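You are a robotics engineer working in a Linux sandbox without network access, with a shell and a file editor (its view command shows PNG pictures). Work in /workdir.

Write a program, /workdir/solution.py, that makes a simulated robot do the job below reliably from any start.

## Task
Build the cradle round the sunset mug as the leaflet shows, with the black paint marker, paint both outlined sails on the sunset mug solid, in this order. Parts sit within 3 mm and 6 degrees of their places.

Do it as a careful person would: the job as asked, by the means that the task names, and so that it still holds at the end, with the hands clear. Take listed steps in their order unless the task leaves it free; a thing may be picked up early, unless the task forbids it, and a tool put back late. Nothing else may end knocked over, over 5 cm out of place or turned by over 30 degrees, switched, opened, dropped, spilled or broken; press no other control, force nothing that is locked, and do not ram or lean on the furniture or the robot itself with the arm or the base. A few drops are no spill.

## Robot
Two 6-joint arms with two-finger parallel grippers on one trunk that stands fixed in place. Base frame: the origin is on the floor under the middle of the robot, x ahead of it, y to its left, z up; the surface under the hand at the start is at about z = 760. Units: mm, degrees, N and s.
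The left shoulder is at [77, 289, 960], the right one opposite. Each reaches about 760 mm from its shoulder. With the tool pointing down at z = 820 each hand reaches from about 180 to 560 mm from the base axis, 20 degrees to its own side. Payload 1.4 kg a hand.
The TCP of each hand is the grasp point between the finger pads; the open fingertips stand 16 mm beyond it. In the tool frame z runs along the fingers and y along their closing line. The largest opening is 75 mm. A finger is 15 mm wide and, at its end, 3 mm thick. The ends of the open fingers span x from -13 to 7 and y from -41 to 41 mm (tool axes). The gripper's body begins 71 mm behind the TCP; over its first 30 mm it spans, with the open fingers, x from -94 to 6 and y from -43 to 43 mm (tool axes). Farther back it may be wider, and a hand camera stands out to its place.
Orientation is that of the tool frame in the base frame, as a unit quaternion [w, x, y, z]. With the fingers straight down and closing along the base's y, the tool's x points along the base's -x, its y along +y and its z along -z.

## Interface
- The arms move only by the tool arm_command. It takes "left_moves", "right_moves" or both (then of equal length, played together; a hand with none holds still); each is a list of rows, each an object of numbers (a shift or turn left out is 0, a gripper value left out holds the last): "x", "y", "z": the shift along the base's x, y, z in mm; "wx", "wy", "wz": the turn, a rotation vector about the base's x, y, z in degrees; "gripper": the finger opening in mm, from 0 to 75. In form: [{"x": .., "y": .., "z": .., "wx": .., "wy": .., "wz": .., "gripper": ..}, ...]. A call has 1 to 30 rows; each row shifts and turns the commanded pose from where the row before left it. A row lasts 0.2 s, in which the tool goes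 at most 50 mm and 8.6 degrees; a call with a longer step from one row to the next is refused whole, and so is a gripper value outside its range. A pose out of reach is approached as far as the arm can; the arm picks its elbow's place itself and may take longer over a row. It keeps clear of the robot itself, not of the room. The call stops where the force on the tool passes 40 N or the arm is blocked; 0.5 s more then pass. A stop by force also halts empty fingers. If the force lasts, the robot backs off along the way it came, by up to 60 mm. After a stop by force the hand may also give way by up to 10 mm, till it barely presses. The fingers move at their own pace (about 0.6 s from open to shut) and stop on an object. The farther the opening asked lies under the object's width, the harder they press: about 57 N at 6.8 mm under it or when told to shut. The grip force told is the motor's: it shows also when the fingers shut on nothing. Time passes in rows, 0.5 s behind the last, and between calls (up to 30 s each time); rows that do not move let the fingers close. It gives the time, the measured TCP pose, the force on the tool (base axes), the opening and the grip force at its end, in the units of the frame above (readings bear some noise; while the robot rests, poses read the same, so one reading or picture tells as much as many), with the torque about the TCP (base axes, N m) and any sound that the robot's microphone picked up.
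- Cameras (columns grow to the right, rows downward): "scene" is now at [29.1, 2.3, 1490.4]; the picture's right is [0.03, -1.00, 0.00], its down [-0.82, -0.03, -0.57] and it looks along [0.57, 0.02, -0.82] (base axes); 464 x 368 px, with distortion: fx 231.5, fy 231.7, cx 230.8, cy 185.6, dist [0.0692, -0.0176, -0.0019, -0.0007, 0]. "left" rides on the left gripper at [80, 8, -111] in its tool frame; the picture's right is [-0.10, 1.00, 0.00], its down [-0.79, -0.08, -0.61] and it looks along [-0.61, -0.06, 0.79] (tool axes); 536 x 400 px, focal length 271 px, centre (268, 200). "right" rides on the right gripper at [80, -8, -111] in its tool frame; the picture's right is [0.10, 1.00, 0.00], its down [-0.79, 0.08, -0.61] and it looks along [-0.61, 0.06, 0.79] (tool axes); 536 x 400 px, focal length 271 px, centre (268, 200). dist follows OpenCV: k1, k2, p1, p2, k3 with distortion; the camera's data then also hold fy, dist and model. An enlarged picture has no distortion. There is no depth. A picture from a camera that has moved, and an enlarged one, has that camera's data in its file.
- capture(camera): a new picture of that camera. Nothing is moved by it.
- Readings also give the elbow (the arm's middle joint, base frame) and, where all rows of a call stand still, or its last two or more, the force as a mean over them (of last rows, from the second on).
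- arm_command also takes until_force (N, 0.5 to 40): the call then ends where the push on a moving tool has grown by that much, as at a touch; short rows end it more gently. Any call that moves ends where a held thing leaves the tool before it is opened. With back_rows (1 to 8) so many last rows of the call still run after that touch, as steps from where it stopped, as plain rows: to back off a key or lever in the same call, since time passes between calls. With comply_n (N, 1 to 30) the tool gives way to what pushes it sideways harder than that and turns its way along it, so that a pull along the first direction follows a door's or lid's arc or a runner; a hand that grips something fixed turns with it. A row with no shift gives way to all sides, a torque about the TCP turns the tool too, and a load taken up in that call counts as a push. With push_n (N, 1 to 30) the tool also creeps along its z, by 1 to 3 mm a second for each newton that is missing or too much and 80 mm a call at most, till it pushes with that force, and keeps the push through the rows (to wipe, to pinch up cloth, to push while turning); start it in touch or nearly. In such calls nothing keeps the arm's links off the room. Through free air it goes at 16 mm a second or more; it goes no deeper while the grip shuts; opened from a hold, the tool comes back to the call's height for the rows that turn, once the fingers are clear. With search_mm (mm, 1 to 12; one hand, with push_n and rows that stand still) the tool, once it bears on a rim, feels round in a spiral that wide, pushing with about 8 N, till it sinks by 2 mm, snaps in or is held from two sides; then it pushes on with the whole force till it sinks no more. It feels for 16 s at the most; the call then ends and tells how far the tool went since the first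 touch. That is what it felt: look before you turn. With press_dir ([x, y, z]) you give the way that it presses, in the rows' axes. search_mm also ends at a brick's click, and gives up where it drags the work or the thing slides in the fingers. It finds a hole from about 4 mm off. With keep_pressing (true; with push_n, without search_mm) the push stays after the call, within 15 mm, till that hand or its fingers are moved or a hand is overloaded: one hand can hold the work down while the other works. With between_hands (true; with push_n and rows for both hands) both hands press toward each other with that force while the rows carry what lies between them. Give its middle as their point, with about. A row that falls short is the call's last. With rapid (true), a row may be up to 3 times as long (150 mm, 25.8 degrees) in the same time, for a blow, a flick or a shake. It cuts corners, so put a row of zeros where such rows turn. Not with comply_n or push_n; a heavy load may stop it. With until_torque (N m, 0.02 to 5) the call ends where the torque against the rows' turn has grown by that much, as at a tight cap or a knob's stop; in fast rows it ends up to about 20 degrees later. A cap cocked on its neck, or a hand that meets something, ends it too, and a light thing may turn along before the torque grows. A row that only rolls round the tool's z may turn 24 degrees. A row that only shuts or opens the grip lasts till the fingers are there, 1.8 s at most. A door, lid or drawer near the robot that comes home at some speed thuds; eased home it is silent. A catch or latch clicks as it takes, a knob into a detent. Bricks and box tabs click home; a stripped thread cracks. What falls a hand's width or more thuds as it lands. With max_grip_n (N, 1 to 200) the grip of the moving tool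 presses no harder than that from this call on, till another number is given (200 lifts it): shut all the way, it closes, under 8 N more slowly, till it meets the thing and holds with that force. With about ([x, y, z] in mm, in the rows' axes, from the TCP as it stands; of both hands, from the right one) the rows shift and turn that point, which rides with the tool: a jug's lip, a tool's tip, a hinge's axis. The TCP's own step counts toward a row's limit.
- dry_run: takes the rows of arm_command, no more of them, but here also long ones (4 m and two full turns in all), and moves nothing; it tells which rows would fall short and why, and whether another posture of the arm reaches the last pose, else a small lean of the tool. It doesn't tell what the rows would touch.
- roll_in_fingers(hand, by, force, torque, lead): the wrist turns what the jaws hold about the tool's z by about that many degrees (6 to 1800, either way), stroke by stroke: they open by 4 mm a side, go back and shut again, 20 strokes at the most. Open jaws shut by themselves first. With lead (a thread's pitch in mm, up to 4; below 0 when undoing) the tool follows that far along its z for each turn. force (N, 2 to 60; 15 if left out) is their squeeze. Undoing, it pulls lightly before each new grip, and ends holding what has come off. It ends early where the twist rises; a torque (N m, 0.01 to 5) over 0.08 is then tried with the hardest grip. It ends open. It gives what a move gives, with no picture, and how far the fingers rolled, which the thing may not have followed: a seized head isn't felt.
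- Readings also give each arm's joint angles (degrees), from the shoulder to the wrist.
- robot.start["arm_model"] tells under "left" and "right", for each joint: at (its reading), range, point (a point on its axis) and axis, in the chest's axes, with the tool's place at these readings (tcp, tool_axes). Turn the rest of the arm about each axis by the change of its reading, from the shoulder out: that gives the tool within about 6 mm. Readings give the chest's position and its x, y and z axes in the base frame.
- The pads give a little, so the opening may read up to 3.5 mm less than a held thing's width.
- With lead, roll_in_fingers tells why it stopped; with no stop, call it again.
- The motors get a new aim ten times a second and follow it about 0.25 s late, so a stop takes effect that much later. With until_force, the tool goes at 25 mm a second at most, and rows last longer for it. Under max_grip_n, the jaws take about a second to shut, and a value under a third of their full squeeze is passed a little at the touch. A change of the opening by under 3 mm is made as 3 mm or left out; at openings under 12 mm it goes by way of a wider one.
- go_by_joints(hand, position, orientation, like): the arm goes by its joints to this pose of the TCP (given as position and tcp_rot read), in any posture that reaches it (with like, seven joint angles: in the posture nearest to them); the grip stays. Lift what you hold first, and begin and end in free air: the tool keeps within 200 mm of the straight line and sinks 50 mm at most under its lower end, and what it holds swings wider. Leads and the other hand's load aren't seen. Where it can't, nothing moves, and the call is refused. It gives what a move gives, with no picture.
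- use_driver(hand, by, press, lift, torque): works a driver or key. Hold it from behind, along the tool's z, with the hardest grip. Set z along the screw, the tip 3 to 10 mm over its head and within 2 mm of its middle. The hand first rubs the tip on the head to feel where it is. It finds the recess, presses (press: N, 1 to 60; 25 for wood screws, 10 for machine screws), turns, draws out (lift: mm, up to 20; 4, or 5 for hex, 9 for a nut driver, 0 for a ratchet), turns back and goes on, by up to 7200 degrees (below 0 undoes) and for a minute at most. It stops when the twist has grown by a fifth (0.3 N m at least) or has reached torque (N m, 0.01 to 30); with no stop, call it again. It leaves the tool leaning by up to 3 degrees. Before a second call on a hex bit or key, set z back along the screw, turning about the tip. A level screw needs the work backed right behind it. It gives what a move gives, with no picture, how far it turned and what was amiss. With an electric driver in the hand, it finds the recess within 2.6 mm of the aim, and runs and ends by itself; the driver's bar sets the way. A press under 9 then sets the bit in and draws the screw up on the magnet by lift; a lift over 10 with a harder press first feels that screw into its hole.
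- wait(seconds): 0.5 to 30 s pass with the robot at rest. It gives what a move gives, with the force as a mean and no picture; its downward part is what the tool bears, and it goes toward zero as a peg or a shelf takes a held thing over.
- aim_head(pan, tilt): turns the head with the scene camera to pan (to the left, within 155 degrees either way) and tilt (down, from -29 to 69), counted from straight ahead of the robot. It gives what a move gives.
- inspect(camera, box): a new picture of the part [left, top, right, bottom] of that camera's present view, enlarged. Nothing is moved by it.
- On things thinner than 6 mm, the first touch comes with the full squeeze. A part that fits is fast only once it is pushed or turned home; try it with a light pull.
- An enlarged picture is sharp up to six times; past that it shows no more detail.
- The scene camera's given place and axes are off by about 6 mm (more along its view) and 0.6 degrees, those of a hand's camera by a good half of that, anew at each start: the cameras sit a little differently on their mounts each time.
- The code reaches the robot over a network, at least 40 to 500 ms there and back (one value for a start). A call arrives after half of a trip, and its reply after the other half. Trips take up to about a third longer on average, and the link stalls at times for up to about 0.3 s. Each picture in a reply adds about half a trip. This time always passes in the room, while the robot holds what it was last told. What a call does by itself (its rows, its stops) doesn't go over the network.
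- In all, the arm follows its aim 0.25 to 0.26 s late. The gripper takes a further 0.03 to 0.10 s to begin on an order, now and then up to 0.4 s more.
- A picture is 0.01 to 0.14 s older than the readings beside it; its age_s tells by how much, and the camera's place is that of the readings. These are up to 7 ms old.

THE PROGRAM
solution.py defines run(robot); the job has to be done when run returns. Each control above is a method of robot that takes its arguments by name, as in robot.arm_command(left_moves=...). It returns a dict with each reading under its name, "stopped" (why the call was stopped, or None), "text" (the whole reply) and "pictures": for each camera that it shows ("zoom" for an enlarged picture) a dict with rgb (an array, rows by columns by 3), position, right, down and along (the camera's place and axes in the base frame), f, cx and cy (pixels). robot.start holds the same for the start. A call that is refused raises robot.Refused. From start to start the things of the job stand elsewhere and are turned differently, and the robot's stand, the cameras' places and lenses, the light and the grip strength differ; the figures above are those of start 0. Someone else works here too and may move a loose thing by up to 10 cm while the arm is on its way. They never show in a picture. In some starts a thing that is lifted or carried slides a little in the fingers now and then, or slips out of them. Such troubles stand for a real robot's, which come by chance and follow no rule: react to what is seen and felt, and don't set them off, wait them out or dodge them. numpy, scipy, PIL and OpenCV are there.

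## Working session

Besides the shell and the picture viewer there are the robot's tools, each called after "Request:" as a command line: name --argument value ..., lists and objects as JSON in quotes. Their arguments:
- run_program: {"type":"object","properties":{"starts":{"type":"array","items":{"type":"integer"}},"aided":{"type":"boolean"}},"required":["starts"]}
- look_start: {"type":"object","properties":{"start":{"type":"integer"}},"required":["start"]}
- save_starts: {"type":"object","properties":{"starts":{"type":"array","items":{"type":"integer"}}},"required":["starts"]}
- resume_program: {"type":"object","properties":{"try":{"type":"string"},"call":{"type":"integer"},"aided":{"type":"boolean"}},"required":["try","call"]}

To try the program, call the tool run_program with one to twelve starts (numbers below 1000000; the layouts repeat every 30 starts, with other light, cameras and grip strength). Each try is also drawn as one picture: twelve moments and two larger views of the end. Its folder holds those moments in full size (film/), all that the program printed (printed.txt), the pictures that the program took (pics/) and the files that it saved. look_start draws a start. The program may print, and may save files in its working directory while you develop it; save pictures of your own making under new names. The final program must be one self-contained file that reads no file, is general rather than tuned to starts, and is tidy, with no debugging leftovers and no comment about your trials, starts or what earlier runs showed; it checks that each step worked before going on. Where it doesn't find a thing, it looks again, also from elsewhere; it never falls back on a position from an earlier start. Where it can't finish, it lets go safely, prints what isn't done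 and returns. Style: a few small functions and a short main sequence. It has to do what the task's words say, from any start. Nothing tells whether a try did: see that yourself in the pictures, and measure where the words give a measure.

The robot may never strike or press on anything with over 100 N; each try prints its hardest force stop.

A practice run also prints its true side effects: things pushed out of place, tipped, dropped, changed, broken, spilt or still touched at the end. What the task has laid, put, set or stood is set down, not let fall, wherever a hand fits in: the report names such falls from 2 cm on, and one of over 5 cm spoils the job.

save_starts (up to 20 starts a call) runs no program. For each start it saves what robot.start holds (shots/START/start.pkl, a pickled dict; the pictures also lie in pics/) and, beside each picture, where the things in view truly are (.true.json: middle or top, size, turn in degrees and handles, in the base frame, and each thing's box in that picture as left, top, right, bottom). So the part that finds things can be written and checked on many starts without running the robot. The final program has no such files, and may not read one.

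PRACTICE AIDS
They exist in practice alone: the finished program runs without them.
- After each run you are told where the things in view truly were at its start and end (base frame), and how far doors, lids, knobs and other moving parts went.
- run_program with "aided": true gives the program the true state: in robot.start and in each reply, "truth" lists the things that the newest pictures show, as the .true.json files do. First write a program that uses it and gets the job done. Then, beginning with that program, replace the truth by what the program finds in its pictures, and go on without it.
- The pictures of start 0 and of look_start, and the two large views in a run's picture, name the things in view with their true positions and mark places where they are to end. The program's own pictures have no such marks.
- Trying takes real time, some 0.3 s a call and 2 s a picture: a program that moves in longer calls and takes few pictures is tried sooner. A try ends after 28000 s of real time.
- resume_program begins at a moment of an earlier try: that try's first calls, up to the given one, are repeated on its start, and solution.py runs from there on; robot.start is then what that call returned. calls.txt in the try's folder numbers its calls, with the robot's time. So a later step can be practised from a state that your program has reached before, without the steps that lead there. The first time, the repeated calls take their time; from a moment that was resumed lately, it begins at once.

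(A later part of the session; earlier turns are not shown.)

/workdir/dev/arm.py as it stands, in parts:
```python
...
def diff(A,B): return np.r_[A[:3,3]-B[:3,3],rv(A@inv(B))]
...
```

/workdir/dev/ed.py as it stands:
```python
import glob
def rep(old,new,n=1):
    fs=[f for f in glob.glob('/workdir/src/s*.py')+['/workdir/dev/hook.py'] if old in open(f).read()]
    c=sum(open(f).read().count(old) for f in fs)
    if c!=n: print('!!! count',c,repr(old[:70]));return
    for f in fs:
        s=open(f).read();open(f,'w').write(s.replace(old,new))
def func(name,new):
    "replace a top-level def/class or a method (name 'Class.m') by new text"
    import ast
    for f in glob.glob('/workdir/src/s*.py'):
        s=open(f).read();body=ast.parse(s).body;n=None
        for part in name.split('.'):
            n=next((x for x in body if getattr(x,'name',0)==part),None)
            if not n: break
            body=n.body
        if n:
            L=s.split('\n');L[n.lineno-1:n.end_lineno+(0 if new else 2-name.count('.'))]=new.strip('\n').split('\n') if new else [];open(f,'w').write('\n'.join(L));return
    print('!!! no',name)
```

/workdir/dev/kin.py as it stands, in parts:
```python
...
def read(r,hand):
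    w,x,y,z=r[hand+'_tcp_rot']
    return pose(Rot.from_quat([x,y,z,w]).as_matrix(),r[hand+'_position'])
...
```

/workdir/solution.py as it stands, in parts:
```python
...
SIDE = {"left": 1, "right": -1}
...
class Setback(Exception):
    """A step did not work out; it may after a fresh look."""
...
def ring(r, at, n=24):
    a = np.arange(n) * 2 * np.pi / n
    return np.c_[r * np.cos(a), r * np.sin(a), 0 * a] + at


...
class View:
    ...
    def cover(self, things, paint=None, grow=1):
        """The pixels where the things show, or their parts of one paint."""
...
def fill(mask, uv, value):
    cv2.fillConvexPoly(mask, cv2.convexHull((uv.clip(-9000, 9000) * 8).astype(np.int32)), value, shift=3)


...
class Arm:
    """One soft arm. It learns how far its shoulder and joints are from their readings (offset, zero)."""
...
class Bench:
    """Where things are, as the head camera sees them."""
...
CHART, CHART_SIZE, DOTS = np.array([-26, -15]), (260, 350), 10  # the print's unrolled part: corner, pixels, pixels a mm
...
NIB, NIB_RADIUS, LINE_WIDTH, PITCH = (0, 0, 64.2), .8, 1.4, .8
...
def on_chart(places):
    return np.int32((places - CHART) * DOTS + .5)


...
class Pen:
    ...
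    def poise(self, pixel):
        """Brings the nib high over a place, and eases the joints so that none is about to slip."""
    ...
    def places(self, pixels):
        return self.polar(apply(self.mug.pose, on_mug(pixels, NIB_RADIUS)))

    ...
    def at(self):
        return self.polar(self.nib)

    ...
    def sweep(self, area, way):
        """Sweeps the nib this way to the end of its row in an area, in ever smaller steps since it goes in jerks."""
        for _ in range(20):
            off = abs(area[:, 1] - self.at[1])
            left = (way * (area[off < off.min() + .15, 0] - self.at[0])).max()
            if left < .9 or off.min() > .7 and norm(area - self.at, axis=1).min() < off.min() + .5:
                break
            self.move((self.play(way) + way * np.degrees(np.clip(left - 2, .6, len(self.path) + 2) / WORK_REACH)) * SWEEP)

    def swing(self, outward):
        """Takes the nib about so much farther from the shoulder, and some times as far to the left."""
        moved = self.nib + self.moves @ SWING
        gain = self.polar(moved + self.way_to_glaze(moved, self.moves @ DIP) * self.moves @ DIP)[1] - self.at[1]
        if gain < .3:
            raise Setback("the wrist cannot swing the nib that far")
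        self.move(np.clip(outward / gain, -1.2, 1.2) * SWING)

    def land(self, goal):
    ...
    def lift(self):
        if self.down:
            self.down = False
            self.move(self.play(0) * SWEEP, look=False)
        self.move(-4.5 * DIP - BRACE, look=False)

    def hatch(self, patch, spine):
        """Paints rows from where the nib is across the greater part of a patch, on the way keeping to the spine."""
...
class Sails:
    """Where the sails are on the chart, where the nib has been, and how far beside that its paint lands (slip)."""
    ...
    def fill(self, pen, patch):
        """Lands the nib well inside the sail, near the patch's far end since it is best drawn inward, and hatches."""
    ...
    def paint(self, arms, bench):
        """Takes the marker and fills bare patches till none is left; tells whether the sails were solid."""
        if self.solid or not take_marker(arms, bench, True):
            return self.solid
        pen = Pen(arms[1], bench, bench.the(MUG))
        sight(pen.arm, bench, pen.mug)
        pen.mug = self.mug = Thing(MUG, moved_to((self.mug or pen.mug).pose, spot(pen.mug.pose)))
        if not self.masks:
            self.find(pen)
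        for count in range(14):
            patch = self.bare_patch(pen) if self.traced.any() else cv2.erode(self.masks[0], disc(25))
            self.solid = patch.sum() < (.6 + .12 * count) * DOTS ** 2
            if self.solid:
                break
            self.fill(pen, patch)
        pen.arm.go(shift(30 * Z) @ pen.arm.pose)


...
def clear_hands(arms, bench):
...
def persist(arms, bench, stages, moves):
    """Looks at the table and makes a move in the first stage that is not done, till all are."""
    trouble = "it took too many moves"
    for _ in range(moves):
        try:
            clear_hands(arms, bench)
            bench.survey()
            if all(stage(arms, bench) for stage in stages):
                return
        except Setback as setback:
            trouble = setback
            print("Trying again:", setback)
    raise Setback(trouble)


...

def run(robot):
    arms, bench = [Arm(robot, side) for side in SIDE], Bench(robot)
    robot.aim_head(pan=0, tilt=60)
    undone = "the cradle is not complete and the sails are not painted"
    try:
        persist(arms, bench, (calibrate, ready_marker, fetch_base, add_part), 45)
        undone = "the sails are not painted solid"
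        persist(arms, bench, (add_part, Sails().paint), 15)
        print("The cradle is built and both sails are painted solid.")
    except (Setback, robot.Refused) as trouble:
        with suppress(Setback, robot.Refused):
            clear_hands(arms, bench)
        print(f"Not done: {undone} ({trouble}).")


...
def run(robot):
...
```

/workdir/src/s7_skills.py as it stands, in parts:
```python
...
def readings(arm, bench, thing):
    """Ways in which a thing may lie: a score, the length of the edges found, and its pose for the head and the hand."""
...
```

View /workdir/pics/m.png

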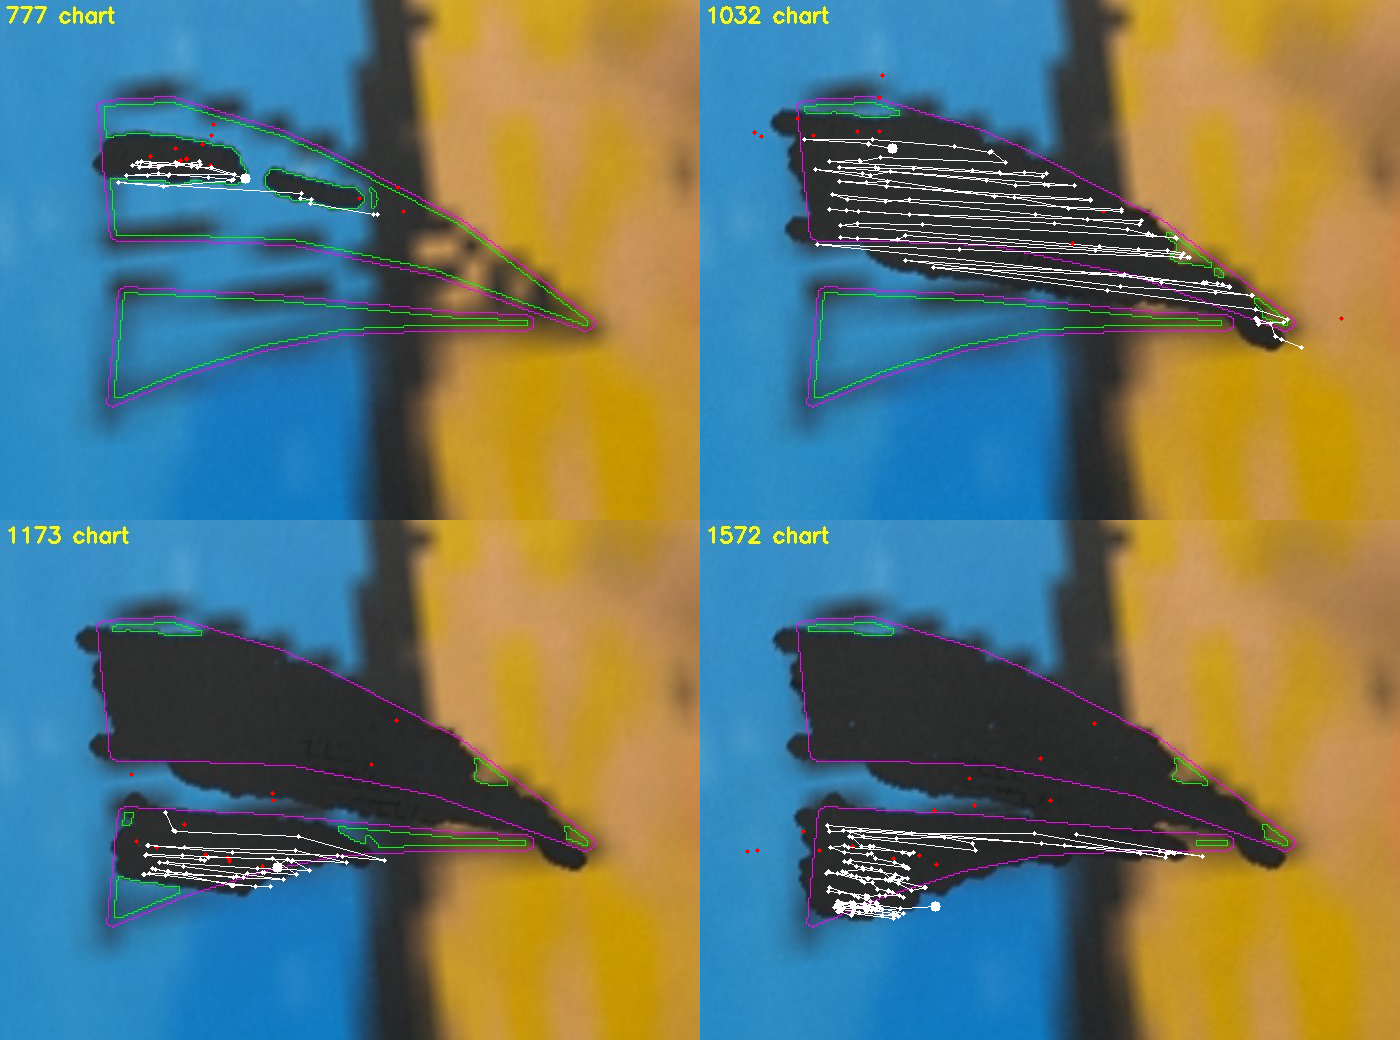

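```bash
cd /workdir/dev; cat > /tmp/e.py <<'E'
from ed import *
rep('''            left = (way * (area[off < off.min() + .15, 0] - self.at[0])).max()
''','''            row = np.sort(way * (area[off < off.min() + .15, 0] - self.at[0]))
            left = min(np.split(row, 1 + np.flatnonzero(np.diff(row) > 10)), key=lambda stretch: abs(stretch).min())[-1]
''')
func('Pen.hatch','''    def hatch(self, area):
        """Paints rows from where the nib is across the greater part of an area."""
        way = 1 if np.median(area[:, 1]) > self.at[1] else -1
        for _ in range(30):
            if norm(area - self.at, axis=1).min() > 5:
                raise Setback("the nib has left the sail")
            self.sweep(area, way)
            self.sweep(area, -way)
            left = (way * (area[:, 1] - self.at[1])).max()
            if left < .55:
                break
            self.swing(way * min(PITCH, left - .15))
''')
func('Sails.fill','''    def cover(self, pen, patch):
        """Lands the nib well inside the sail, near the patch's far end since it is best drawn inward, and hatches."""
        sail, area = max(self.masks, key=lambda mask: (mask * patch).sum()), 0 * patch
        inland = cv2.distanceTransform(sail, cv2.DIST_L2, 5)[sail > 0]
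        inside, patch = (np.argwhere(mask)[:, ::-1] for mask in (sail, patch))
        far_end = patch[patch[:, 1] < patch[0, 1] + 2 * DOTS, 0].mean(), patch[0, 1]
        start = inside[np.argmax(inland.clip(0, 15) - .05 * norm(inside - far_end, axis=1))]
        fill(area, np.vstack([patch, start + ring(3, 0)[:, :2]]), 1)
        area = sail * cv2.dilate(area, np.ones((1, 5 * DOTS + 1)))  # the nib needs room to swing from row to row
        pen.poise(start - self.slip)
        with suppress(Setback):
            pen.land(pen.places(start - self.slip))
            pen.hatch(pen.places(np.argwhere(area)[:, ::-1] - self.slip))
        pen.lift()
        if pen.path:
            cv2.polylines(self.traced, [on_chart(pen.path)], False, 1, round(LINE_WIDTH * DOTS))
''')
rep('self.fill(pen, patch)','self.cover(pen, patch)')
rep('except Setback as setback:','except (Setback, bench.robot.Refused) as setback:')
func('run','''def run(robot):
    arms, bench = [Arm(robot, side) for side in SIDE], Bench(robot)
    robot.aim_head(pan=0, tilt=60)
    undone = "the cradle is not complete and the sails are not painted"
    try:
        persist(arms, bench, (calibrate, ready_marker, fetch_base, add_part), 60)
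        undone = "the sails are not painted solid"
        persist(arms, bench, (add_part, Sails().paint), 20)
        print("The cradle is built and both sails are painted solid.")
    except Setback as trouble:
        print(f"Not done: {undone} ({trouble}).")
    with suppress(Setback, robot.Refused):
        clear_hands(arms, bench)
''')
E
PYTHONPATH=. python /tmp/e.py; cat mk.py; python mk.py setbacks=12 until=4200; python -c "
import ast;ast.parse(open('/workdir/solution.py').read())"; python -m pyflakes /workdir/solution.py 2>&1 | head
```

```text
#!/usr/bin/env python3
# mk.py [key=value ...] [snap=path] [exp=file] | final
import sys,glob,base64
s=''.join(open(f).read() for f in sorted(glob.glob('/workdir/src/s*.py')))
if 'final' not in sys.argv:
    o=dict(a.split('=') for a in sys.argv[1:]);d={k:eval(v) for k,v in o.items() if k not in('snap','exp')}
    if 'snap' in o: d['state']=base64.b64encode(open(o['snap'],'rb').read()).decode()
    s=s.replace('#D ','')+open('/workdir/dev/hook.py').read()+(open(o['exp']).read() if 'exp' in o else '')+f'\nDEV = {d!r}\n'
else: s=''.join(l for l in s.splitlines(True) if '#D ' not in l)
open('/workdir/solution.py','w').write(s);compile(s,'s','exec')
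python3.13: No module named pyflakes
```

Request:
run_program --starts '[60,65,67,70,80,81,86,64]'

```text
start 60: the program ran to its end; ended at 1533 s after 1071 calls; force stops 0; side effects: none; picture: runs/044_start60/film.png
truly, at the start (base frame, mm): vee block middle [410.0, 102.0, 792.0], turned -88.0 degrees; vee block middle [462.0, 103.0, 792.0], turned -88.0 degrees; stop peg middle [438.0, 25.0, 802.0], turned -88.0 degrees; stop peg middle [439.0, -19.0, 802.0], turned -88.0 degrees; stop peg middle [440.0, -63.0, 802.0], turned -88.0 degrees; hand rest middle [393.0, 14.0, 803.0], turned -161.0 degrees; cork pad middle [368.0, 264.0, 772.0], turned -18.0 degrees; sunset mug middle [590.0, -165.0, 792.0], turned -83.0 degrees; black paint marker middle [454.0, -217.0, 766.0], turned 144.0 degrees; hair dryer middle [553.0, 405.0, 789.0], turned -152.0 degrees; small ware board middle [436.0, 85.0, 770.0], turned -88.0 degrees; hair dryer switch middle [598.0, 396.0, 805.0], slid to -0.0 (shut 0.0, open 16.0); cradle base middle [575.0, -355.0, 771.0], turned -90.0 degrees
truly, at the end (base frame, mm): vee block middle [390.0, -275.0, 795.0], turned 179.0 degrees; vee block middle [389.0, -336.0, 795.0], turned -1.0 degrees; stop peg middle [388.0, -363.0, 805.0], turned -110.0 degrees; stop peg middle [389.0, -249.0, 805.0], turned 65.0 degrees; stop peg middle [332.0, -337.0, 805.0], turned -2.0 degrees; hand rest middle [459.0, -320.0, 806.0], turned 179.0 degrees; cork pad middle [459.0, -320.0, 842.0], turned -1.0 degrees; sunset mug middle [368.0, -306.0, 844.0], turned -1.0 degrees; black paint marker middle [330.0, -519.0, 766.0], turned -31.0 degrees; cap of the black marker middle [482.0, -535.0, 766.0], turned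 -64.0 degrees; test tile middle [480.0, -690.0, 763.0], turned -82.0 degrees; cradle base middle [396.0, -306.0, 771.0], turned -1.0 degrees; hair dryer middle [553.0, 405.0, 789.0], turned -152.0 degrees; sponge middle [460.0, -850.0, 776.0]
truly, parts that move: hair dryer switch slides from 0 (shut) to 16 (open) mm: -0 at the start, -0 to -0 on the way, -0 at the end; wheel head turns from 0 (shut) to 360 (open) degrees: -0 at the start, -0 to -0 on the way, -0 at the end; nib of the black marker slides from 0 (shut) to 3 (open) mm: -0 at the start, -0 to -0 on the way, -0 at the end
Trying again: the cork pad does not sit right
The cradle is built and both sails are painted solid.
clock 1532.3 calls 1071

start 65: the program ran to its end; ended at 2449 s after 1215 calls; force stops 0; side effects: none; picture: runs/044_start65/film.png
truly, at the start (base frame, mm): vee block middle [505.0, 255.0, 792.0], turned -95.0 degrees; vee block middle [557.0, 250.0, 792.0], turned -95.0 degrees; stop peg middle [524.0, 175.0, 802.0], turned -95.0 degrees; stop peg middle [521.0, 131.0, 802.0], turned -95.0 degrees; stop peg middle [517.0, 87.0, 802.0], turned -95.0 degrees; hand rest middle [623.0, 153.0, 772.0], turned -153.0 degrees; cork pad middle [493.0, 427.0, 772.0], turned 86.0 degrees; sunset mug middle [690.0, -15.0, 792.0], turned -83.0 degrees; black paint marker middle [568.0, -133.0, 766.0], turned 146.0 degrees; small ware board middle [530.0, 235.0, 770.0], turned -95.0 degrees
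truly, at the end (base frame, mm): vee block middle [399.0, -278.0, 795.0], turned -2.0 degrees; vee block middle [397.0, -337.0, 795.0], turned -2.0 degrees; stop peg middle [395.0, -366.0, 805.0], turned -2.0 degrees; stop peg middle [399.0, -252.0, 805.0], turned -175.0 degrees; stop peg middle [340.0, -337.0, 805.0], turned -75.0 degrees; hand rest middle [467.0, -323.0, 806.0], turned 178.0 degrees; cork pad middle [466.0, -323.0, 842.0], turned -2.0 degrees; sunset mug middle [377.0, -308.0, 844.0], turned -2.0 degrees; black paint marker middle [379.0, -529.0, 766.0], turned 150.0 degrees; cradle base middle [404.0, -309.0, 771.0], turned -2.0 degrees; sponge middle [560.0, -700.0, 776.0]; test tile middle [580.0, -540.0, 763.0], turned -82.0 degrees
truly, parts that move: nib of the black marker slides from 0 (shut) to 3 (open) mm: -0 at the start, -0 to -0 on the way, -0 at the end; wheel head turns from 0 (shut) to 360 (open) degrees: -0 at the start, -0 to -0 on the way, -0 at the end; hair dryer switch slides from 0 (shut) to 16 (open) mm: -0 at the start, -0 to -0 on the way, -0 at the end
The cradle is built and both sails are painted solid.
clock 2444.2 calls 1215

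start 67: the program ran to its end; ended at 2098 s after 1241 calls; force stops 0; side effects: none; picture: runs/044_start67/film.png
truly, at the start (base frame, mm): vee block middle [476.0, 230.0, 792.0], turned -87.0 degrees; vee block middle [528.0, 233.0, 792.0], turned -87.0 degrees; stop peg middle [506.0, 154.0, 802.0], turned -87.0 degrees; stop peg middle [508.0, 110.0, 802.0], turned -87.0 degrees; stop peg middle [511.0, 66.0, 802.0], turned -87.0 degrees; hand rest middle [426.0, 386.0, 799.0], turned -92.0 degrees; cork pad middle [509.0, 418.0, 773.0], turned -95.0 degrees; sunset mug middle [640.0, -15.0, 792.0], turned -83.0 degrees; black paint marker middle [476.0, -72.0, 766.0], turned 151.0 degrees; hair dryer middle [603.0, 555.0, 789.0], turned -152.0 degrees; small ware board middle [503.0, 213.0, 770.0], turned -87.0 degrees; cradle base middle [625.0, -205.0, 771.0], turned -90.0 degrees
truly, at the end (base frame, mm): vee block middle [383.0, -227.0, 795.0], turned -177.0 degrees; vee block middle [387.0, -286.0, 795.0], turned 3.0 degrees; stop peg middle [388.0, -315.0, 805.0], turned -162.0 degrees; stop peg middle [382.0, -200.0, 805.0], turned 23.0 degrees; stop peg middle [330.0, -291.0, 805.0], turned -41.0 degrees; hand rest middle [456.0, -266.0, 806.0], turned -177.0 degrees; cork pad middle [455.0, -266.0, 842.0], turned 3.0 degrees; sunset mug middle [364.0, -258.0, 844.0], turned 3.0 degrees; black paint marker middle [334.0, -509.0, 766.0], turned -30.0 degrees; test tile middle [530.0, -540.0, 763.0], turned -82.0 degrees; sponge middle [510.0, -700.0, 776.0]; cradle base middle [392.0, -257.0, 771.0], turned 3.0 degrees; cap of the black marker middle [544.0, -385.0, 766.0], turned -57.0 degrees
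truly, parts that move: nib of the black marker slides from 0 (shut) to 3 (open) mm: -0 at the start, -0 to -0 on the way, -0 at the end; wheel head turns from 0 (shut) to 360 (open) degrees: -0 at the start, -0 to -0 on the way, -0 at the end; hair dryer switch slides from 0 (shut) to 16 (open) mm: -0 at the start, -0 to -0 on the way, -0 at the end
The cradle is built and both sails are painted solid.
clock 2095.1 calls 1241

start 70: the program ran to its end; ended at 2379 s after 1571 calls; force stops 0; side effects: none; picture: runs/044_start70/film.png
truly, at the start (base frame, mm): vee block middle [416.0, 232.0, 792.0], turned -89.0 degrees; vee block middle [468.0, 233.0, 792.0], turned -89.0 degrees; stop peg middle [444.0, 154.0, 802.0], turned -89.0 degrees; stop peg middle [445.0, 110.0, 802.0], turned -89.0 degrees; stop peg middle [446.0, 66.0, 802.0], turned -89.0 degrees; hand rest middle [402.0, 435.0, 793.0], turned -28.0 degrees; cork pad middle [401.0, 332.0, 781.0], turned 164.0 degrees; sunset mug middle [590.0, -15.0, 792.0], turned -83.0 degrees; black paint marker middle [444.0, -94.0, 766.0], turned 160.0 degrees; small ware board middle [443.0, 214.0, 770.0], turned -89.0 degrees; wheel head middle [615.0, 300.0, 816.0], turned to -0.0 degrees (shut 0.0, open 360.0); banding wheel middle [615.0, 300.0, 780.0], turned -90.0 degrees; cradle base middle [575.0, -205.0, 771.0], turned -90.0 degrees
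truly, at the end (base frame, mm): vee block middle [383.0, -262.0, 795.0], turned 177.0 degrees; vee block middle [380.0, -322.0, 795.0], turned -3.0 degrees; stop peg middle [378.0, -351.0, 805.0], turned 154.0 degrees; stop peg middle [383.0, -236.0, 805.0], turned 143.0 degrees; stop peg middle [322.0, -322.0, 805.0], turned -125.0 degrees; hand rest middle [450.0, -308.0, 806.0], turned -3.0 degrees; cork pad middle [450.0, -307.0, 842.0], turned -3.0 degrees; sunset mug middle [360.0, -293.0, 844.0], turned -3.0 degrees; black paint marker middle [332.0, -521.0, 766.0], turned 151.0 degrees; test tile middle [480.0, -540.0, 763.0], turned -82.0 degrees; sponge middle [460.0, -700.0, 776.0]; cradle base middle [388.0, -294.0, 771.0], turned -3.0 degrees; hair dryer middle [553.0, 555.0, 789.0], turned -152.0 degrees; hair dryer switch middle [598.0, 546.0, 805.0], slid to -0.0 (shut 0.0, open 16.0)
truly, parts that move: wheel head turns from 0 (shut) to 360 (open) degrees: -0 at the start, -0 to -0 on the way, -0 at the end; hair dryer switch slides from 0 (shut) to 16 (open) mm: -0 at the start, -0 to -0 on the way, -0 at the end; nib of the black marker slides from 0 (shut) to 3 (open) mm: -0 at the start, -0 to 0.5 on the way, -0 at the end
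Trying again: the hand rest is not seen where it should be
The cradle is built and both sails are painted solid.
clock 2377.9 calls 1571

start 80: the program ran to its end; ended at 2071 s after 1510 calls; force stops 0; side effects: none; picture: runs/044_start80/film.png
truly, at the start (base frame, mm): vee block middle [481.0, 34.0, 792.0], turned -90.0 degrees; vee block middle [533.0, 34.0, 792.0], turned -90.0 degrees; stop peg middle [506.0, -44.0, 802.0], turned -90.0 degrees; stop peg middle [506.0, -88.0, 802.0], turned -90.0 degrees; stop peg middle [506.0, -132.0, 802.0], turned -90.0 degrees; hand rest middle [507.0, 111.0, 803.0], turned -90.0 degrees; cork pad middle [508.0, 169.0, 781.0], turned -90.0 degrees; sunset mug middle [640.0, -215.0, 792.0], turned -83.0 degrees; black paint marker middle [498.0, -262.0, 766.0], turned 142.0 degrees; hair dryer middle [603.0, 355.0, 789.0], turned -152.0 degrees; small ware board middle [507.0, 16.0, 770.0], turned -90.0 degrees; hair dryer switch middle [648.0, 346.0, 805.0], slid to -0.0 (shut 0.0, open 16.0); cradle base middle [625.0, -405.0, 771.0], turned -90.0 degrees
truly, at the end (base frame, mm): vee block middle [388.0, -342.0, 795.0], turned 177.0 degrees; vee block middle [390.0, -282.0, 795.0], turned -3.0 degrees; stop peg middle [391.0, -256.0, 805.0], turned 75.0 degrees; stop peg middle [330.0, -341.0, 805.0], turned -130.0 degrees; hand rest middle [458.0, -328.0, 806.0], turned 177.0 degrees; cork pad middle [458.0, -328.0, 842.0], turned -3.0 degrees; sunset mug middle [368.0, -313.0, 844.0], turned -3.0 degrees; black paint marker middle [320.0, -517.0, 766.0], turned -30.0 degrees; cradle base middle [395.0, -313.0, 771.0], turned -3.0 degrees; cap of the black marker middle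 [513.0, -582.0, 766.0], turned -66.0 degrees; test tile middle [530.0, -740.0, 763.0], turned -82.0 degrees
truly, parts that move: hair dryer switch slides from 0 (shut) to 16 (open) mm: -0 at the start, -0 to -0 on the way, -0 at the end; wheel head turns from 0 (shut) to 360 (open) degrees: -0 at the start, -0 to -0 on the way, -0 at the end; nib of the black marker slides from 0 (shut) to 3 (open) mm: -0 at the start, -0 to 0.7 on the way, -0 at the end
Trying again: the fingers missed the vee block
The cradle is built and both sails are painted solid.
clock 2070.2 calls 1510

start 81: the program ran to its end; ended at 1322 s after 585 calls; force stops 0; side effects: none; picture: runs/044_start81/film.png
truly, at the start (base frame, mm): vee block middle [417.0, 136.0, 792.0], turned -90.0 degrees; vee block middle [469.0, 136.0, 792.0], turned -90.0 degrees; stop peg middle [444.0, 58.0, 802.0], turned -90.0 degrees; stop peg middle [444.0, 14.0, 802.0], turned -90.0 degrees; stop peg middle [444.0, -30.0, 802.0], turned -90.0 degrees; hand rest middle [408.0, 221.0, 803.0], turned -86.0 degrees; cork pad middle [504.0, 251.0, 777.0], turned -82.0 degrees; sunset mug middle [590.0, -115.0, 792.0], turned -83.0 degrees; black paint marker middle [471.0, -187.0, 766.0], turned 146.0 degrees; hair dryer middle [553.0, 455.0, 789.0], turned -152.0 degrees; hair dryer switch middle [598.0, 446.0, 805.0], slid to -0.0 (shut 0.0, open 16.0); cradle base middle [575.0, -305.0, 771.0], turned -90.0 degrees; small ware board middle [443.0, 118.0, 770.0], turned -90.0 degrees
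truly, at the end (base frame, mm): vee block middle [390.0, -251.0, 795.0], turned -176.0 degrees; vee block middle [394.0, -311.0, 795.0], turned 4.0 degrees; stop peg middle [395.0, -338.0, 805.0], turned -112.0 degrees; stop peg middle [388.0, -226.0, 805.0], turned 70.0 degrees; stop peg middle [337.0, -316.0, 805.0], turned -118.0 degrees; hand rest middle [462.0, -290.0, 806.0], turned 4.0 degrees; cork pad middle [504.0, 251.0, 777.0], turned -82.0 degrees; sunset mug middle [371.0, -282.0, 844.0], turned 4.0 degrees; black paint marker middle [327.0, -473.0, 766.0], turned -29.0 degrees; wheel head middle [615.0, 200.0, 816.0], turned to -0.0 degrees (shut 0.0, open 360.0); small ware board middle [443.0, 118.0, 770.0], turned -90.0 degrees; banding wheel middle [615.0, 200.0, 780.0], turned -90.0 degrees; hair dryer switch middle [598.0, 446.0, 805.0], slid to -0.0 (shut 0.0, open 16.0); hair dryer middle [553.0, 455.0, 789.0], turned -152.0 degrees; brush water jar middle [755.0, 65.0, 808.0], turned -90.0 degrees; test tile middle [480.0, -640.0, 763.0], turned -82.0 degrees
truly, parts that move: hair dryer switch slides from 0 (shut) to 16 (open) mm: -0 at the start, -0 to -0 on the way, -0 at the end; wheel head turns from 0 (shut) to 360 (open) degrees: -0 at the start, -0 to -0 on the way, -0 at the end; nib of the black marker slides from 0 (shut) to 3 (open) mm: -0 at the start, -0 to -0 on the way, -0 at the end
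Trying again: no way to take hold of the cork pad
Trying again: no way to take hold of the cork pad
Trying again: no way to take hold of the cork pad
Trying again: no way to take hold of the cork pad
Trying again: no way to take hold of the cork pad
Trying again: no way to take hold of the cork pad
Trying again: no way to take hold of the cork pad
Trying again: no way to take hold of the cork pad
Trying again: no way to take hold of the cork pad
Trying again: no way to take hold of the cork pad
Trying again: no way to take hold of the cork pad
Trying again: no way to take hold of the cork pad
ABORT setbacks ('no way to take hold of the cork pad',)
clock 1321.8 calls 585

start 86: the program ran to its end; ended at 859 s after 458 calls; force stops 0; side effects: none; picture: runs/044_start86/film.png
truly, at the start (base frame, mm): vee block middle [409.0, 89.0, 792.0], turned -93.0 degrees; vee block middle [461.0, 86.0, 792.0], turned -93.0 degrees; stop peg middle [430.0, 9.0, 802.0], turned -93.0 degrees; stop peg middle [428.0, -34.0, 802.0], turned -93.0 degrees; stop peg middle [425.0, -78.0, 802.0], turned -93.0 degrees; hand rest middle [439.0, 164.0, 803.0], turned -93.0 degrees; cork pad middle [487.0, 250.0, 778.0], turned -153.0 degrees; sunset mug middle [590.0, -165.0, 792.0], turned -83.0 degrees; black paint marker middle [451.0, -253.0, 766.0], turned 149.0 degrees; hair dryer middle [553.0, 405.0, 789.0], turned -152.0 degrees; small ware board middle [434.0, 69.0, 770.0], turned -93.0 degrees; hair dryer switch middle [598.0, 396.0, 805.0], slid to -0.0 (shut 0.0, open 16.0); cradle base middle [575.0, -355.0, 771.0], turned -90.0 degrees
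truly, at the end (base frame, mm): vee block middle [352.0, -139.0, 795.0], turned -172.0 degrees; vee block middle [360.0, -199.0, 795.0], turned -172.0 degrees; stop peg middle [481.0, -327.0, 767.0], turned 147.0 degrees; stop peg middle [349.0, -114.0, 805.0], turned 52.0 degrees; stop peg middle [304.0, -208.0, 805.0], turned -71.0 degrees; hand rest middle [290.0, -12.0, 793.0], turned 0.0 degrees; cork pad middle [500.0, 282.0, 773.0], turned -132.0 degrees; sunset mug middle [387.0, -304.0, 808.0], turned -61.0 degrees; black paint marker middle [329.0, -522.0, 766.0], turned -30.0 degrees; cap of the black marker middle [507.0, -568.0, 766.0], turned -59.0 degrees; test tile middle [480.0, -690.0, 763.0], turned -82.0 degrees; hair dryer middle [553.0, 405.0, 789.0], turned -152.0 degrees; sponge middle [460.0, -850.0, 776.0]
truly, parts that move: hair dryer switch slides from 0 (shut) to 16 (open) mm: -0 at the start, -0 to -0 on the way, -0 at the end; wheel head turns from 0 (shut) to 360 (open) degrees: -0 at the start, -0 to -0 on the way, -0 at the end; nib of the black marker slides from 0 (shut) to 3 (open) mm: -0 at the start, -0 to -0 on the way, -0 at the end
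Trying again: the cradle base is not seen where it should be
Trying again: the sunset mug is not where it was
Trying again: no sunset mug in sight
Trying again: no sunset mug in sight
Trying again: no sunset mug in sight
Trying again: no sunset mug in sight
Trying again: no sunset mug in sight
Trying again: no sunset mug in sight
Trying again: no sunset mug in sight
Trying again: no sunset mug in sight
Trying again: no sunset mug in sight
ABORT setbacks ('no sunset mug in sight',)
clock 828.3 calls 458

start 64: the program ran to its end; ended at 2163 s after 1428 calls; force stops 0; side effects: none; picture: runs/044_start64/film.png
truly, at the start (base frame, mm): vee block middle [469.0, 188.0, 792.0], turned -90.0 degrees; vee block middle [521.0, 188.0, 792.0], turned -90.0 degrees; stop peg middle [495.0, 110.0, 802.0], turned -90.0 degrees; stop peg middle [495.0, 66.0, 802.0], turned -90.0 degrees; stop peg middle [495.0, 22.0, 802.0], turned -90.0 degrees; hand rest middle [428.0, 378.0, 793.0], turned -167.0 degrees; cork pad middle [569.0, 99.0, 773.0], turned 4.0 degrees; sunset mug middle [640.0, -65.0, 792.0], turned -83.0 degrees; black paint marker middle [497.0, -99.0, 766.0], turned 164.0 degrees; hair dryer middle [603.0, 505.0, 789.0], turned -152.0 degrees; small ware board middle [495.0, 170.0, 770.0], turned -90.0 degrees; hair dryer switch middle [648.0, 496.0, 805.0], slid to -0.0 (shut 0.0, open 16.0); cradle base middle [625.0, -255.0, 771.0], turned -90.0 degrees
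truly, at the end (base frame, mm): vee block middle [399.0, -255.0, 795.0], turned 178.0 degrees; vee block middle [396.0, -315.0, 795.0], turned -2.0 degrees; stop peg middle [394.0, -343.0, 805.0], turned 47.0 degrees; stop peg middle [399.0, -229.0, 805.0], turned 1.0 degrees; stop peg middle [338.0, -314.0, 805.0], turned -122.0 degrees; hand rest middle [466.0, -300.0, 806.0], turned 178.0 degrees; cork pad middle [466.0, -300.0, 842.0], turned 177.0 degrees; sunset mug middle [376.0, -286.0, 844.0], turned -2.0 degrees; black paint marker middle [338.0, -512.0, 766.0], turned 150.0 degrees; cradle base middle [404.0, -286.0, 771.0], turned -2.0 degrees; test tile middle [530.0, -590.0, 763.0], turned -82.0 degrees; sponge middle [510.0, -750.0, 776.0]; hair dryer middle [603.0, 505.0, 789.0], turned -152.0 degrees
truly, parts that move: hair dryer switch slides from 0 (shut) to 16 (open) mm: -0 at the start, -0 to -0 on the way, -0 at the end; wheel head turns from 0 (shut) to 360 (open) degrees: -0 at the start, -0 to -0 on the way, -0 at the end; nib of the black marker slides from 0 (shut) to 3 (open) mm: -0 at the start, -0 to 0.4 on the way, -0 at the end
Trying again: the cork pad is not seen where it should be
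The cradle is built and both sails are painted solid.
clock 2161.8 calls 1428
```

```bash
cd /workdir/dev; ls ../runs/044_start86/pics | wc -l; ./l 044_start86 'PICK|SEATED|SETBACK|SOUND|STOPPED|survey' 170 | sed -n '20,48p'
```

```text
498
277 584s SEATED peg
285 590s survey lost: [] base [407.3 -303.7 89.6]
291 608s PICK peg right cost 7.40 w 14 gc 0.90 final True [431.1 17.5 802 ] tilt 10.02 at [-3 2 28] q [50 50 70 58 -11 -95] put [399.9 -360.5 805 ]
315 662s SEATED peg
323 669s survey lost: [] base [407.3 -303.7 89.6]
325 681s PICK rest left cost 9.56 w 50 gc 0.03 final False [440.4 172.9 803.2] tilt 0.37 at [0 0 26] q [-26 39 88 52 1 68] put [290 0 793]
349 732s survey lost: [] base [407.3 -303.7 89.6]
351 742s PICK rest right cost 6.45 w 50 gc 0.03 final True [293 0 793.3] tilt 0.95 at [0 0 26] q [47 36 95 47 0 49] put [470.2 -316.2 806 ]
366 778s SETBACK the cradle base is not seen where it should be
381 800s survey lost: [] base [407.3 -303.7 89.6]
384 815s SETBACK the cradle base is not seen where it should be
386 820s SETBACK the sunset mug is not where it was
395 828s survey lost: ['mug'] base [366.1 -161.3 97.7]
395 828s SETBACK no sunset mug in sight
402 828s survey lost: ['mug'] base [366.2 -161.3 97.7]
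402 828s SETBACK no sunset mug in sight
409 828s survey lost: ['mug'] base [366.2 -161.3 97.7]
409 828s SETBACK no sunset mug in sight
416 828s survey lost: ['mug'] base [366.2 -161.3 97.7]
416 828s SETBACK no sunset mug in sight
423 828s survey lost: ['mug'] base [366.2 -161.3 97.7]
423 828s SETBACK no sunset mug in sight
430 828s survey lost: ['mug'] base [366.2 -161.3 97.7]
430 828s SETBACK no sunset mug in sight
437 828s survey lost: ['mug'] base [366.2 -161.3 97.7]
437 828s SETBACK no sunset mug in sight
444 828s survey lost: ['mug'] base [366.2 -161.3 97.7]
444 828s SETBACK no sunset mug in sight
451 828s survey lost: ['mug'] base [366.2 -161.3 97.7]
```

View /workdir/runs/044_start86/film.png

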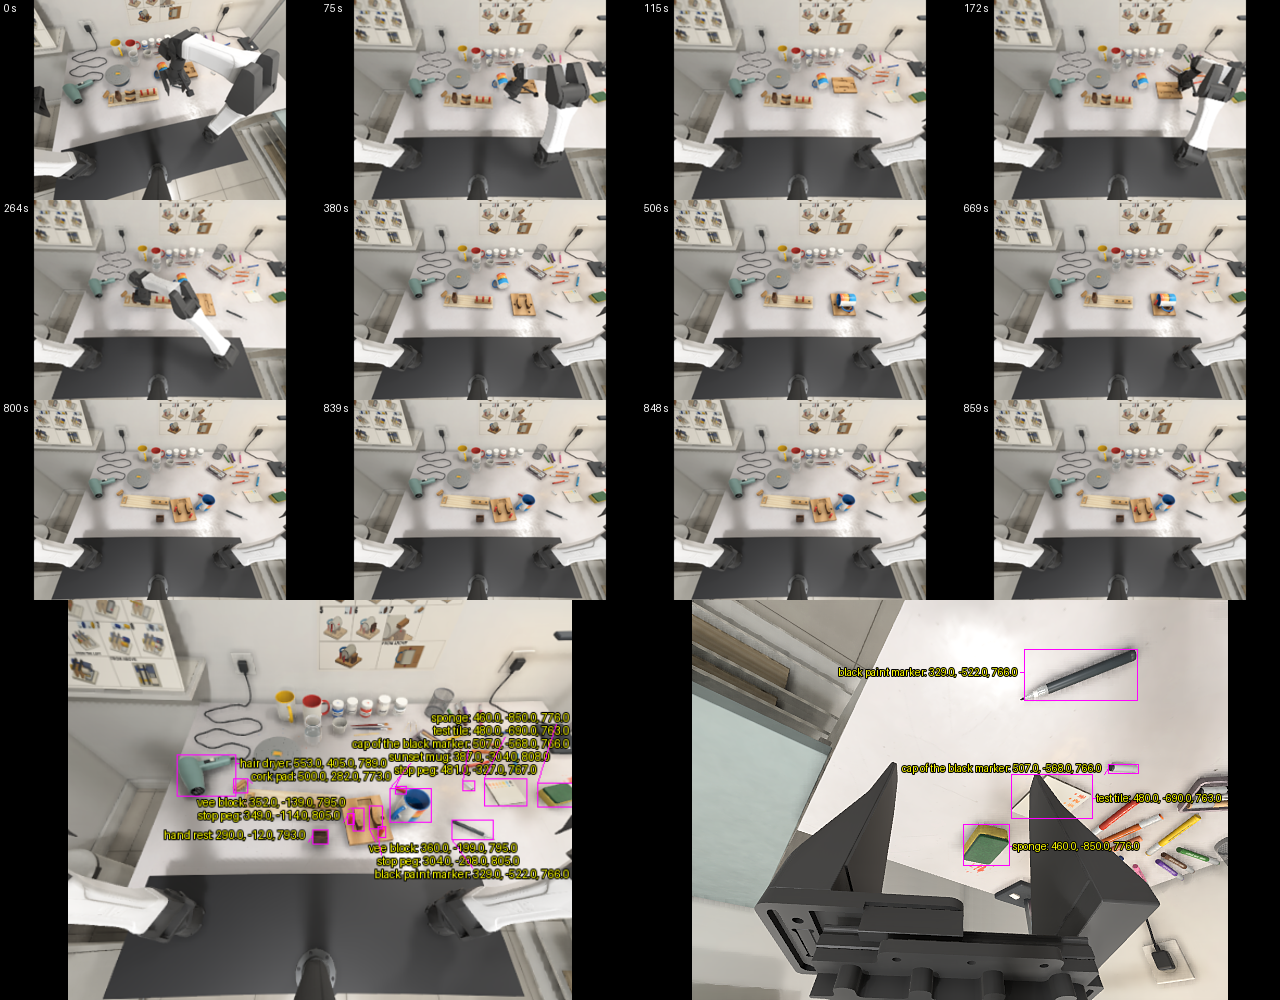

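```bash
cd /workdir/dev; ./c 044_start86 351 386 '' 150; sed -n 356,376p ../runs/044_start86/calls.txt | tr '\n' ';'; ls ../runs/044_start86/v03[5-8]* | xargs -n1 basename | tr '\n' ' '
```

```text
351 examined rest [-0.1 0.2 0.3 0.9 0.2 0 ] off [5.3 5.7 3.5] zero [-0.3 0.1 0.5 1.1 0.7 -3 ]
351 PICK rest right 6.45 w 50 gc 0.0 True [293 0 793.3] tilt 0.95 at [0 0 26]
354 refit rest 0.94 556 [-1.4 -2.1 0.7 -0.5 -0.3 -0.1]
355 miss [-0.2 1 1.4] over 0.00 F [0.4, -0.5, 2.2]
356 grasped 49.60 [0.1 0.7 1 -0.1 -0.3 -0.1]
358 refit rest 0.94 497 [0.3 -0 0 -0.4 0.2 -0.1]
360 refit base 1.00 86 [-0.4 0.2 0.1 -0.1 -0.2 0.1]
361 refit rest 0.98 501 [0 0 -0.1 -0.1 0 0.2]
363 refit base 1.00 28 [-0 -0.7 -0.2 -0.1 0 0.1]
364 refit rest 0.96 338 [-1.5 -0.1 1 0 1.2 -0.1]
364 insert 0 off [-0.4 2.1 9 -0 1.2 -0.1] trim [-0.9 -1.2 0 0 0 -0.1]
366 !! cradle base is not seen where it should be
366 refit base 0.00 1 [0 0 0 0 0 0]
368 refit rest 0.96 495 [1.7 0.1 -0.9 0.1 -1.8 0 ]
381 survey lost: [] base [407.3 -303.7 89.6]
384 !! cradle base is not seen where it should be
384 refit base 0.01 472 [-2.1 -4.6 -1.1 -0.1 -0.2 1.3]
386 !! sunset mug is not where it was
356 757.9 s arm_command;357 760.7 s arm_command;358 760.8 s inspect;359 767.7 s arm_command;360 767.8 s inspect;361 768.0 s inspect;362 773.0 s arm_command;363 773.1 s inspect;364 773.3 s inspect;365 778.0 s arm_command;366 778.1 s inspect;367 784.2 s arm_command;368 784.3 s inspect;369 785.5 s arm_command;370 788.5 s arm_command;371 789.5 s arm_command;372 790.7 s arm_command;373 793.5 s arm_command;374 799.8 s arm_command;375 800.0 s capture;376 800.1 s inspect;v0351_exrest.jpg v0354_rest.jpg v0358_rest.jpg v0360_base.jpg v0361_rest.jpg v0363_base.jpg v0364_rest.jpg v0366_base.jpg v0368_rest.jpg v0381_map.jpg v0384_base.jpg 
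```

```bash
cd /workdir/dev; ./v 3 0.85 44/86:360base,361rest,363base,364rest,366base,368rest
```

```text
(no output)
```

View /workdir/pics/m.png

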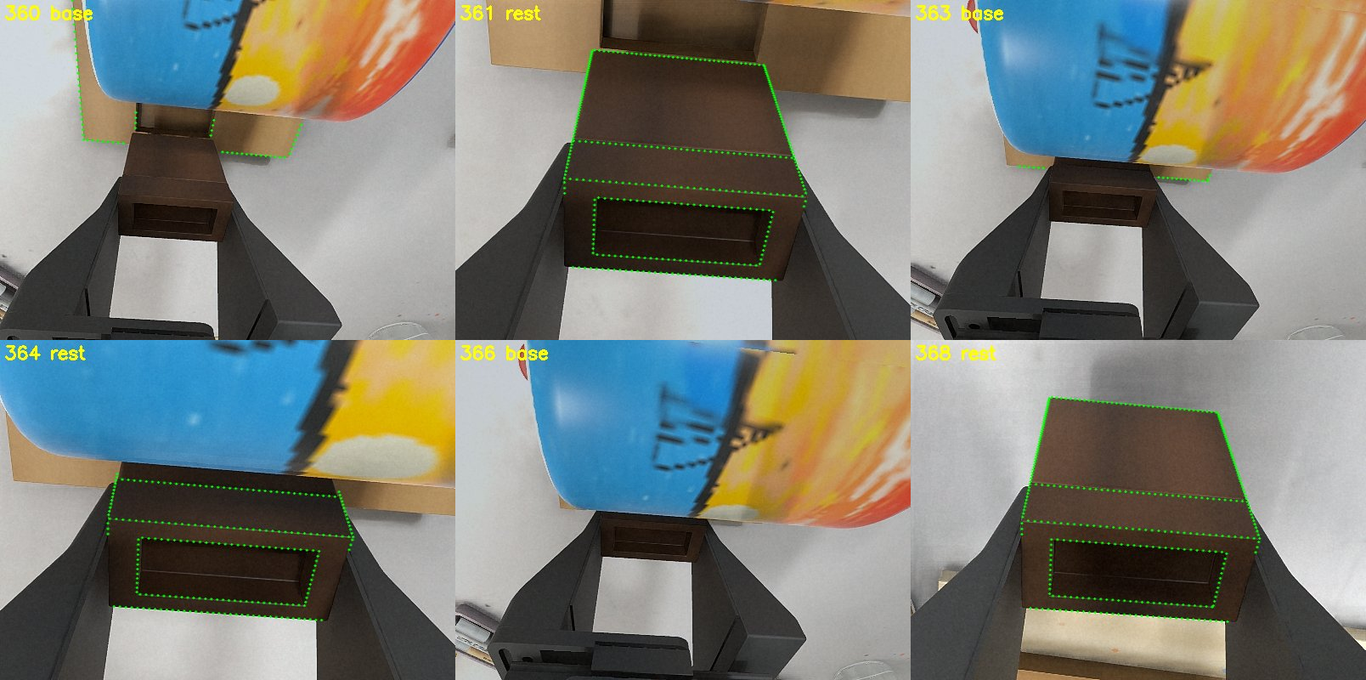

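```bash
cd /workdir/dev; ./l 044_start81 'examined pad' 150 | head -3; for s in 60 70 80 64; do n=$(grep -m1 SETBACK ../runs/044_start$s/log.txt | cut -d' ' -f1); echo == $s; ./c 044_start$s $((n-9)) $((n+1)) '' 140; done; ls ../runs/044_start81/v*expad* | head -1
```

```text
465 1033s examined pad [8.2 1 -2.3 3.3 -14.2 -11.7] off [11.5 0.3 7.2] zero [0.2 0.3 0.3 0.1 -2.3 2.5]
475 1057s examined pad [0.1 0.1 0 0.5 -0.1 -2.4] off [12 -0.9 5.9] zero [0.2 0.3 0.3 0.1 -2.3 2.5]
485 1081s examined pad [0.1 0.3 -0 -0.2 -0 -2.1] off [12 -0.4 5.7] zero [0.2 0.3 0.3 0.1 -2.3 2.5]
== 60
439 refit rest 0.85 157 [-0.2 1 -0.1 0.2 0.5 -0.1]
440 refit pad 1.00 123 [-0 0.5 -0.8 1.1 -0.2 -0.3]
440 insert 0 off [-0.3 2.7 3.6 0.6 -0.7 -0.9] trim [1.1 -1.7 0 0 0 0 ]
446 refit base 0.77 356 [0.9 -6.3 -3.7 -1.5 0.2 -0.5]
447 refit rest 0.70 202 [2.1 2.1 -0.2 1 -1.9 -0.1]
448 refit pad 1.00 194 [-0.1 0.5 4.1 8.2 1.5 -0.4]
448 sits [-0.1 0.5 4.1 8.2 1.5 -0.4]
448 !! cork pad does not sit right
== 70
519 survey lost: [] base [392.2 -294.9 87.3]
521 examined rest [-0 -0 0.1 0.9 1.1 -0.1] off [0.2 2.5 6.9] zero [0.2 0.2 0.1 -1.1 -0.3 -3.1]
521 PICK rest left 6.29 w 24 gc 0.0 False [405.1 437.7 793.1] tilt 1.45 at [0 0 -10]
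524 refit rest 0.96 401 [-0.4 -1.5 2.5 0.1 0.1 -0.5]
525 miss [0.6 1.4 1.1] over 0.00 F [0.0, -0.9, 1.7]
526 grasped 23.00 [0.2 0.6 0 0.3 -0.1 0 ]
528 !! hand rest is not seen where it should be
528 refit rest 0.46 350 [-0.5 1.2 3.5 25.4 -13.1 0.2]
529 !! hand rest is not seen where it should be
529 refit rest 0.48 350 [-0.7 0.8 4.2 25.5 -13.1 0.2]
== 80
137 refit block 0.88 648 [1 0.4 1.4 -0.2 -0.6 0 ]
138 miss [-0.3 0.5 3.3] over 0.00 F [4.1, 4.2, 1.7]
139 miss [0.8 3.1 -0.7] over 0.00 F [-2.4, -0.4, 2.7]
140 miss [0.6 -2.1 1.7] over 0.00 F [-0.3, 0.7, 1.8]
141 miss [-0.9 0.2 0.6] over 0.00 F [-1.0, 1.0, 2.5]
145 !! fingers missed the vee block
== 64
571 survey lost: [] base [396.9 -290 87.4]
573 examined pad [-0.2 -0 0.2 -0.2 0.7 -0.5] off [4.8 -1.1 6.4] zero [-0.1 0.4 0.2 1.4 0.6 4.6]
573 PICK pad left 14.92 w 54 gc 0.0 False [567.3 100.1 773.2] tilt 19.29 at [-5 0 3]
576 !! cork pad is not seen where it should be
576 refit pad 0.03 380 [-8.2 -0.8 -2.6 1 -0.1 -3.1]
../runs/044_start81/v0465_expad.jpg
```

```bash
cd /workdir/dev; ./v 4 0.72 44/60:438base,440pad,446base,447rest,448pad 44/70:524rest,528rest 44/80:137block 44/64:573expad,576pad 44/81:465expad; ./c 044_start60 449 470 '' 120;  ./c 044_start64 577 592 '' 140; ./c 044_start80 134 136 '' 160;  ./c 044_start80 150 166 '' 140
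```

```text
457 survey lost: [] base [395.9 -301.3 89.3]
460 refit base 0.85 263 [0.7 -0.7 2 -0.9 0.1 -0.5]
461 refit rest 0.70 183 [0.3 0.4 -0.3 -0 -1 0.1]
462 refit pad 1.00 192 [0.8 1 3.9 9.8 1.3 -0.6]
462 sits [0.8 1 3.9 9.8 1.3 -0.6]
462 !! cork pad does not sit right
465 examined pad [-0.8 -2 -3.9 -1.2 30.1 -177.4] off [-10.4 7.6 -1.1] zero [1 0.3 -0.4 -1.5 -2.5 -0.1]
465 PICK pad right 6.21 w 26 gc 1.1 True [458.4 -314.7 841.7] tilt 9.51 at [0 0 18]
584 survey lost: [] base [396.9 -290 87.4]
586 examined pad [-0.4 0 0.5 0.9 0.9 0.2] off [2.7 -5.5 -1.7] zero [0.6 0.3 -0.8 2 -1.7 0.4]
586 PICK pad right 15.45 w 54 gc 0.0 False [562.8 -1.2 773.6] tilt 29.17 at [-4 0 2]
589 refit pad 0.99 392 [-0.5 -1.9 -0.2 -0.1 0.2 0 ]
590 miss [0.3 1.6 0.9] over 0.42 F [-7.9, -5.1, 1.8]
134 examined block [-0.3 0 0.4 0.8 0 0.2] off [-2 -4.1 9 ] zero [1.1 1.1 -1 -3.2 -0.1 -3.3]
134 PICK block right 2.08 w 66 gc 0.0 True [487.8 39.8 792.4] tilt 19.98 at [0 2 14]
154 survey lost: [] base [408.8 -309.6 87.7]
157 examined block [-0.5 0.1 0.6 1.1 0.8 -0 ] off [-1.6 -7.2 5.4] zero [-0.1 -0.1 -0.1 -0.5 3.6 0.9]
157 PICK block left 4.58 w 66 gc 0.0 False [539.9 40.1 792.6] tilt 29.25 at [0 3 13]
160 refit block 0.87 230 [0 -0.6 2 -0.1 0 -0 ]
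161 miss [-0.4 0.1 0.8] over 0.00 F [-6.5, 4.0, 0.8]
162 grasped 65.10 [0.4 -0.1 0.8 -0.2 -0.1 -0.2]
164 refit block 0.87 442 [1.1 0.2 -0.3 0.1 2.1 0.2]
```

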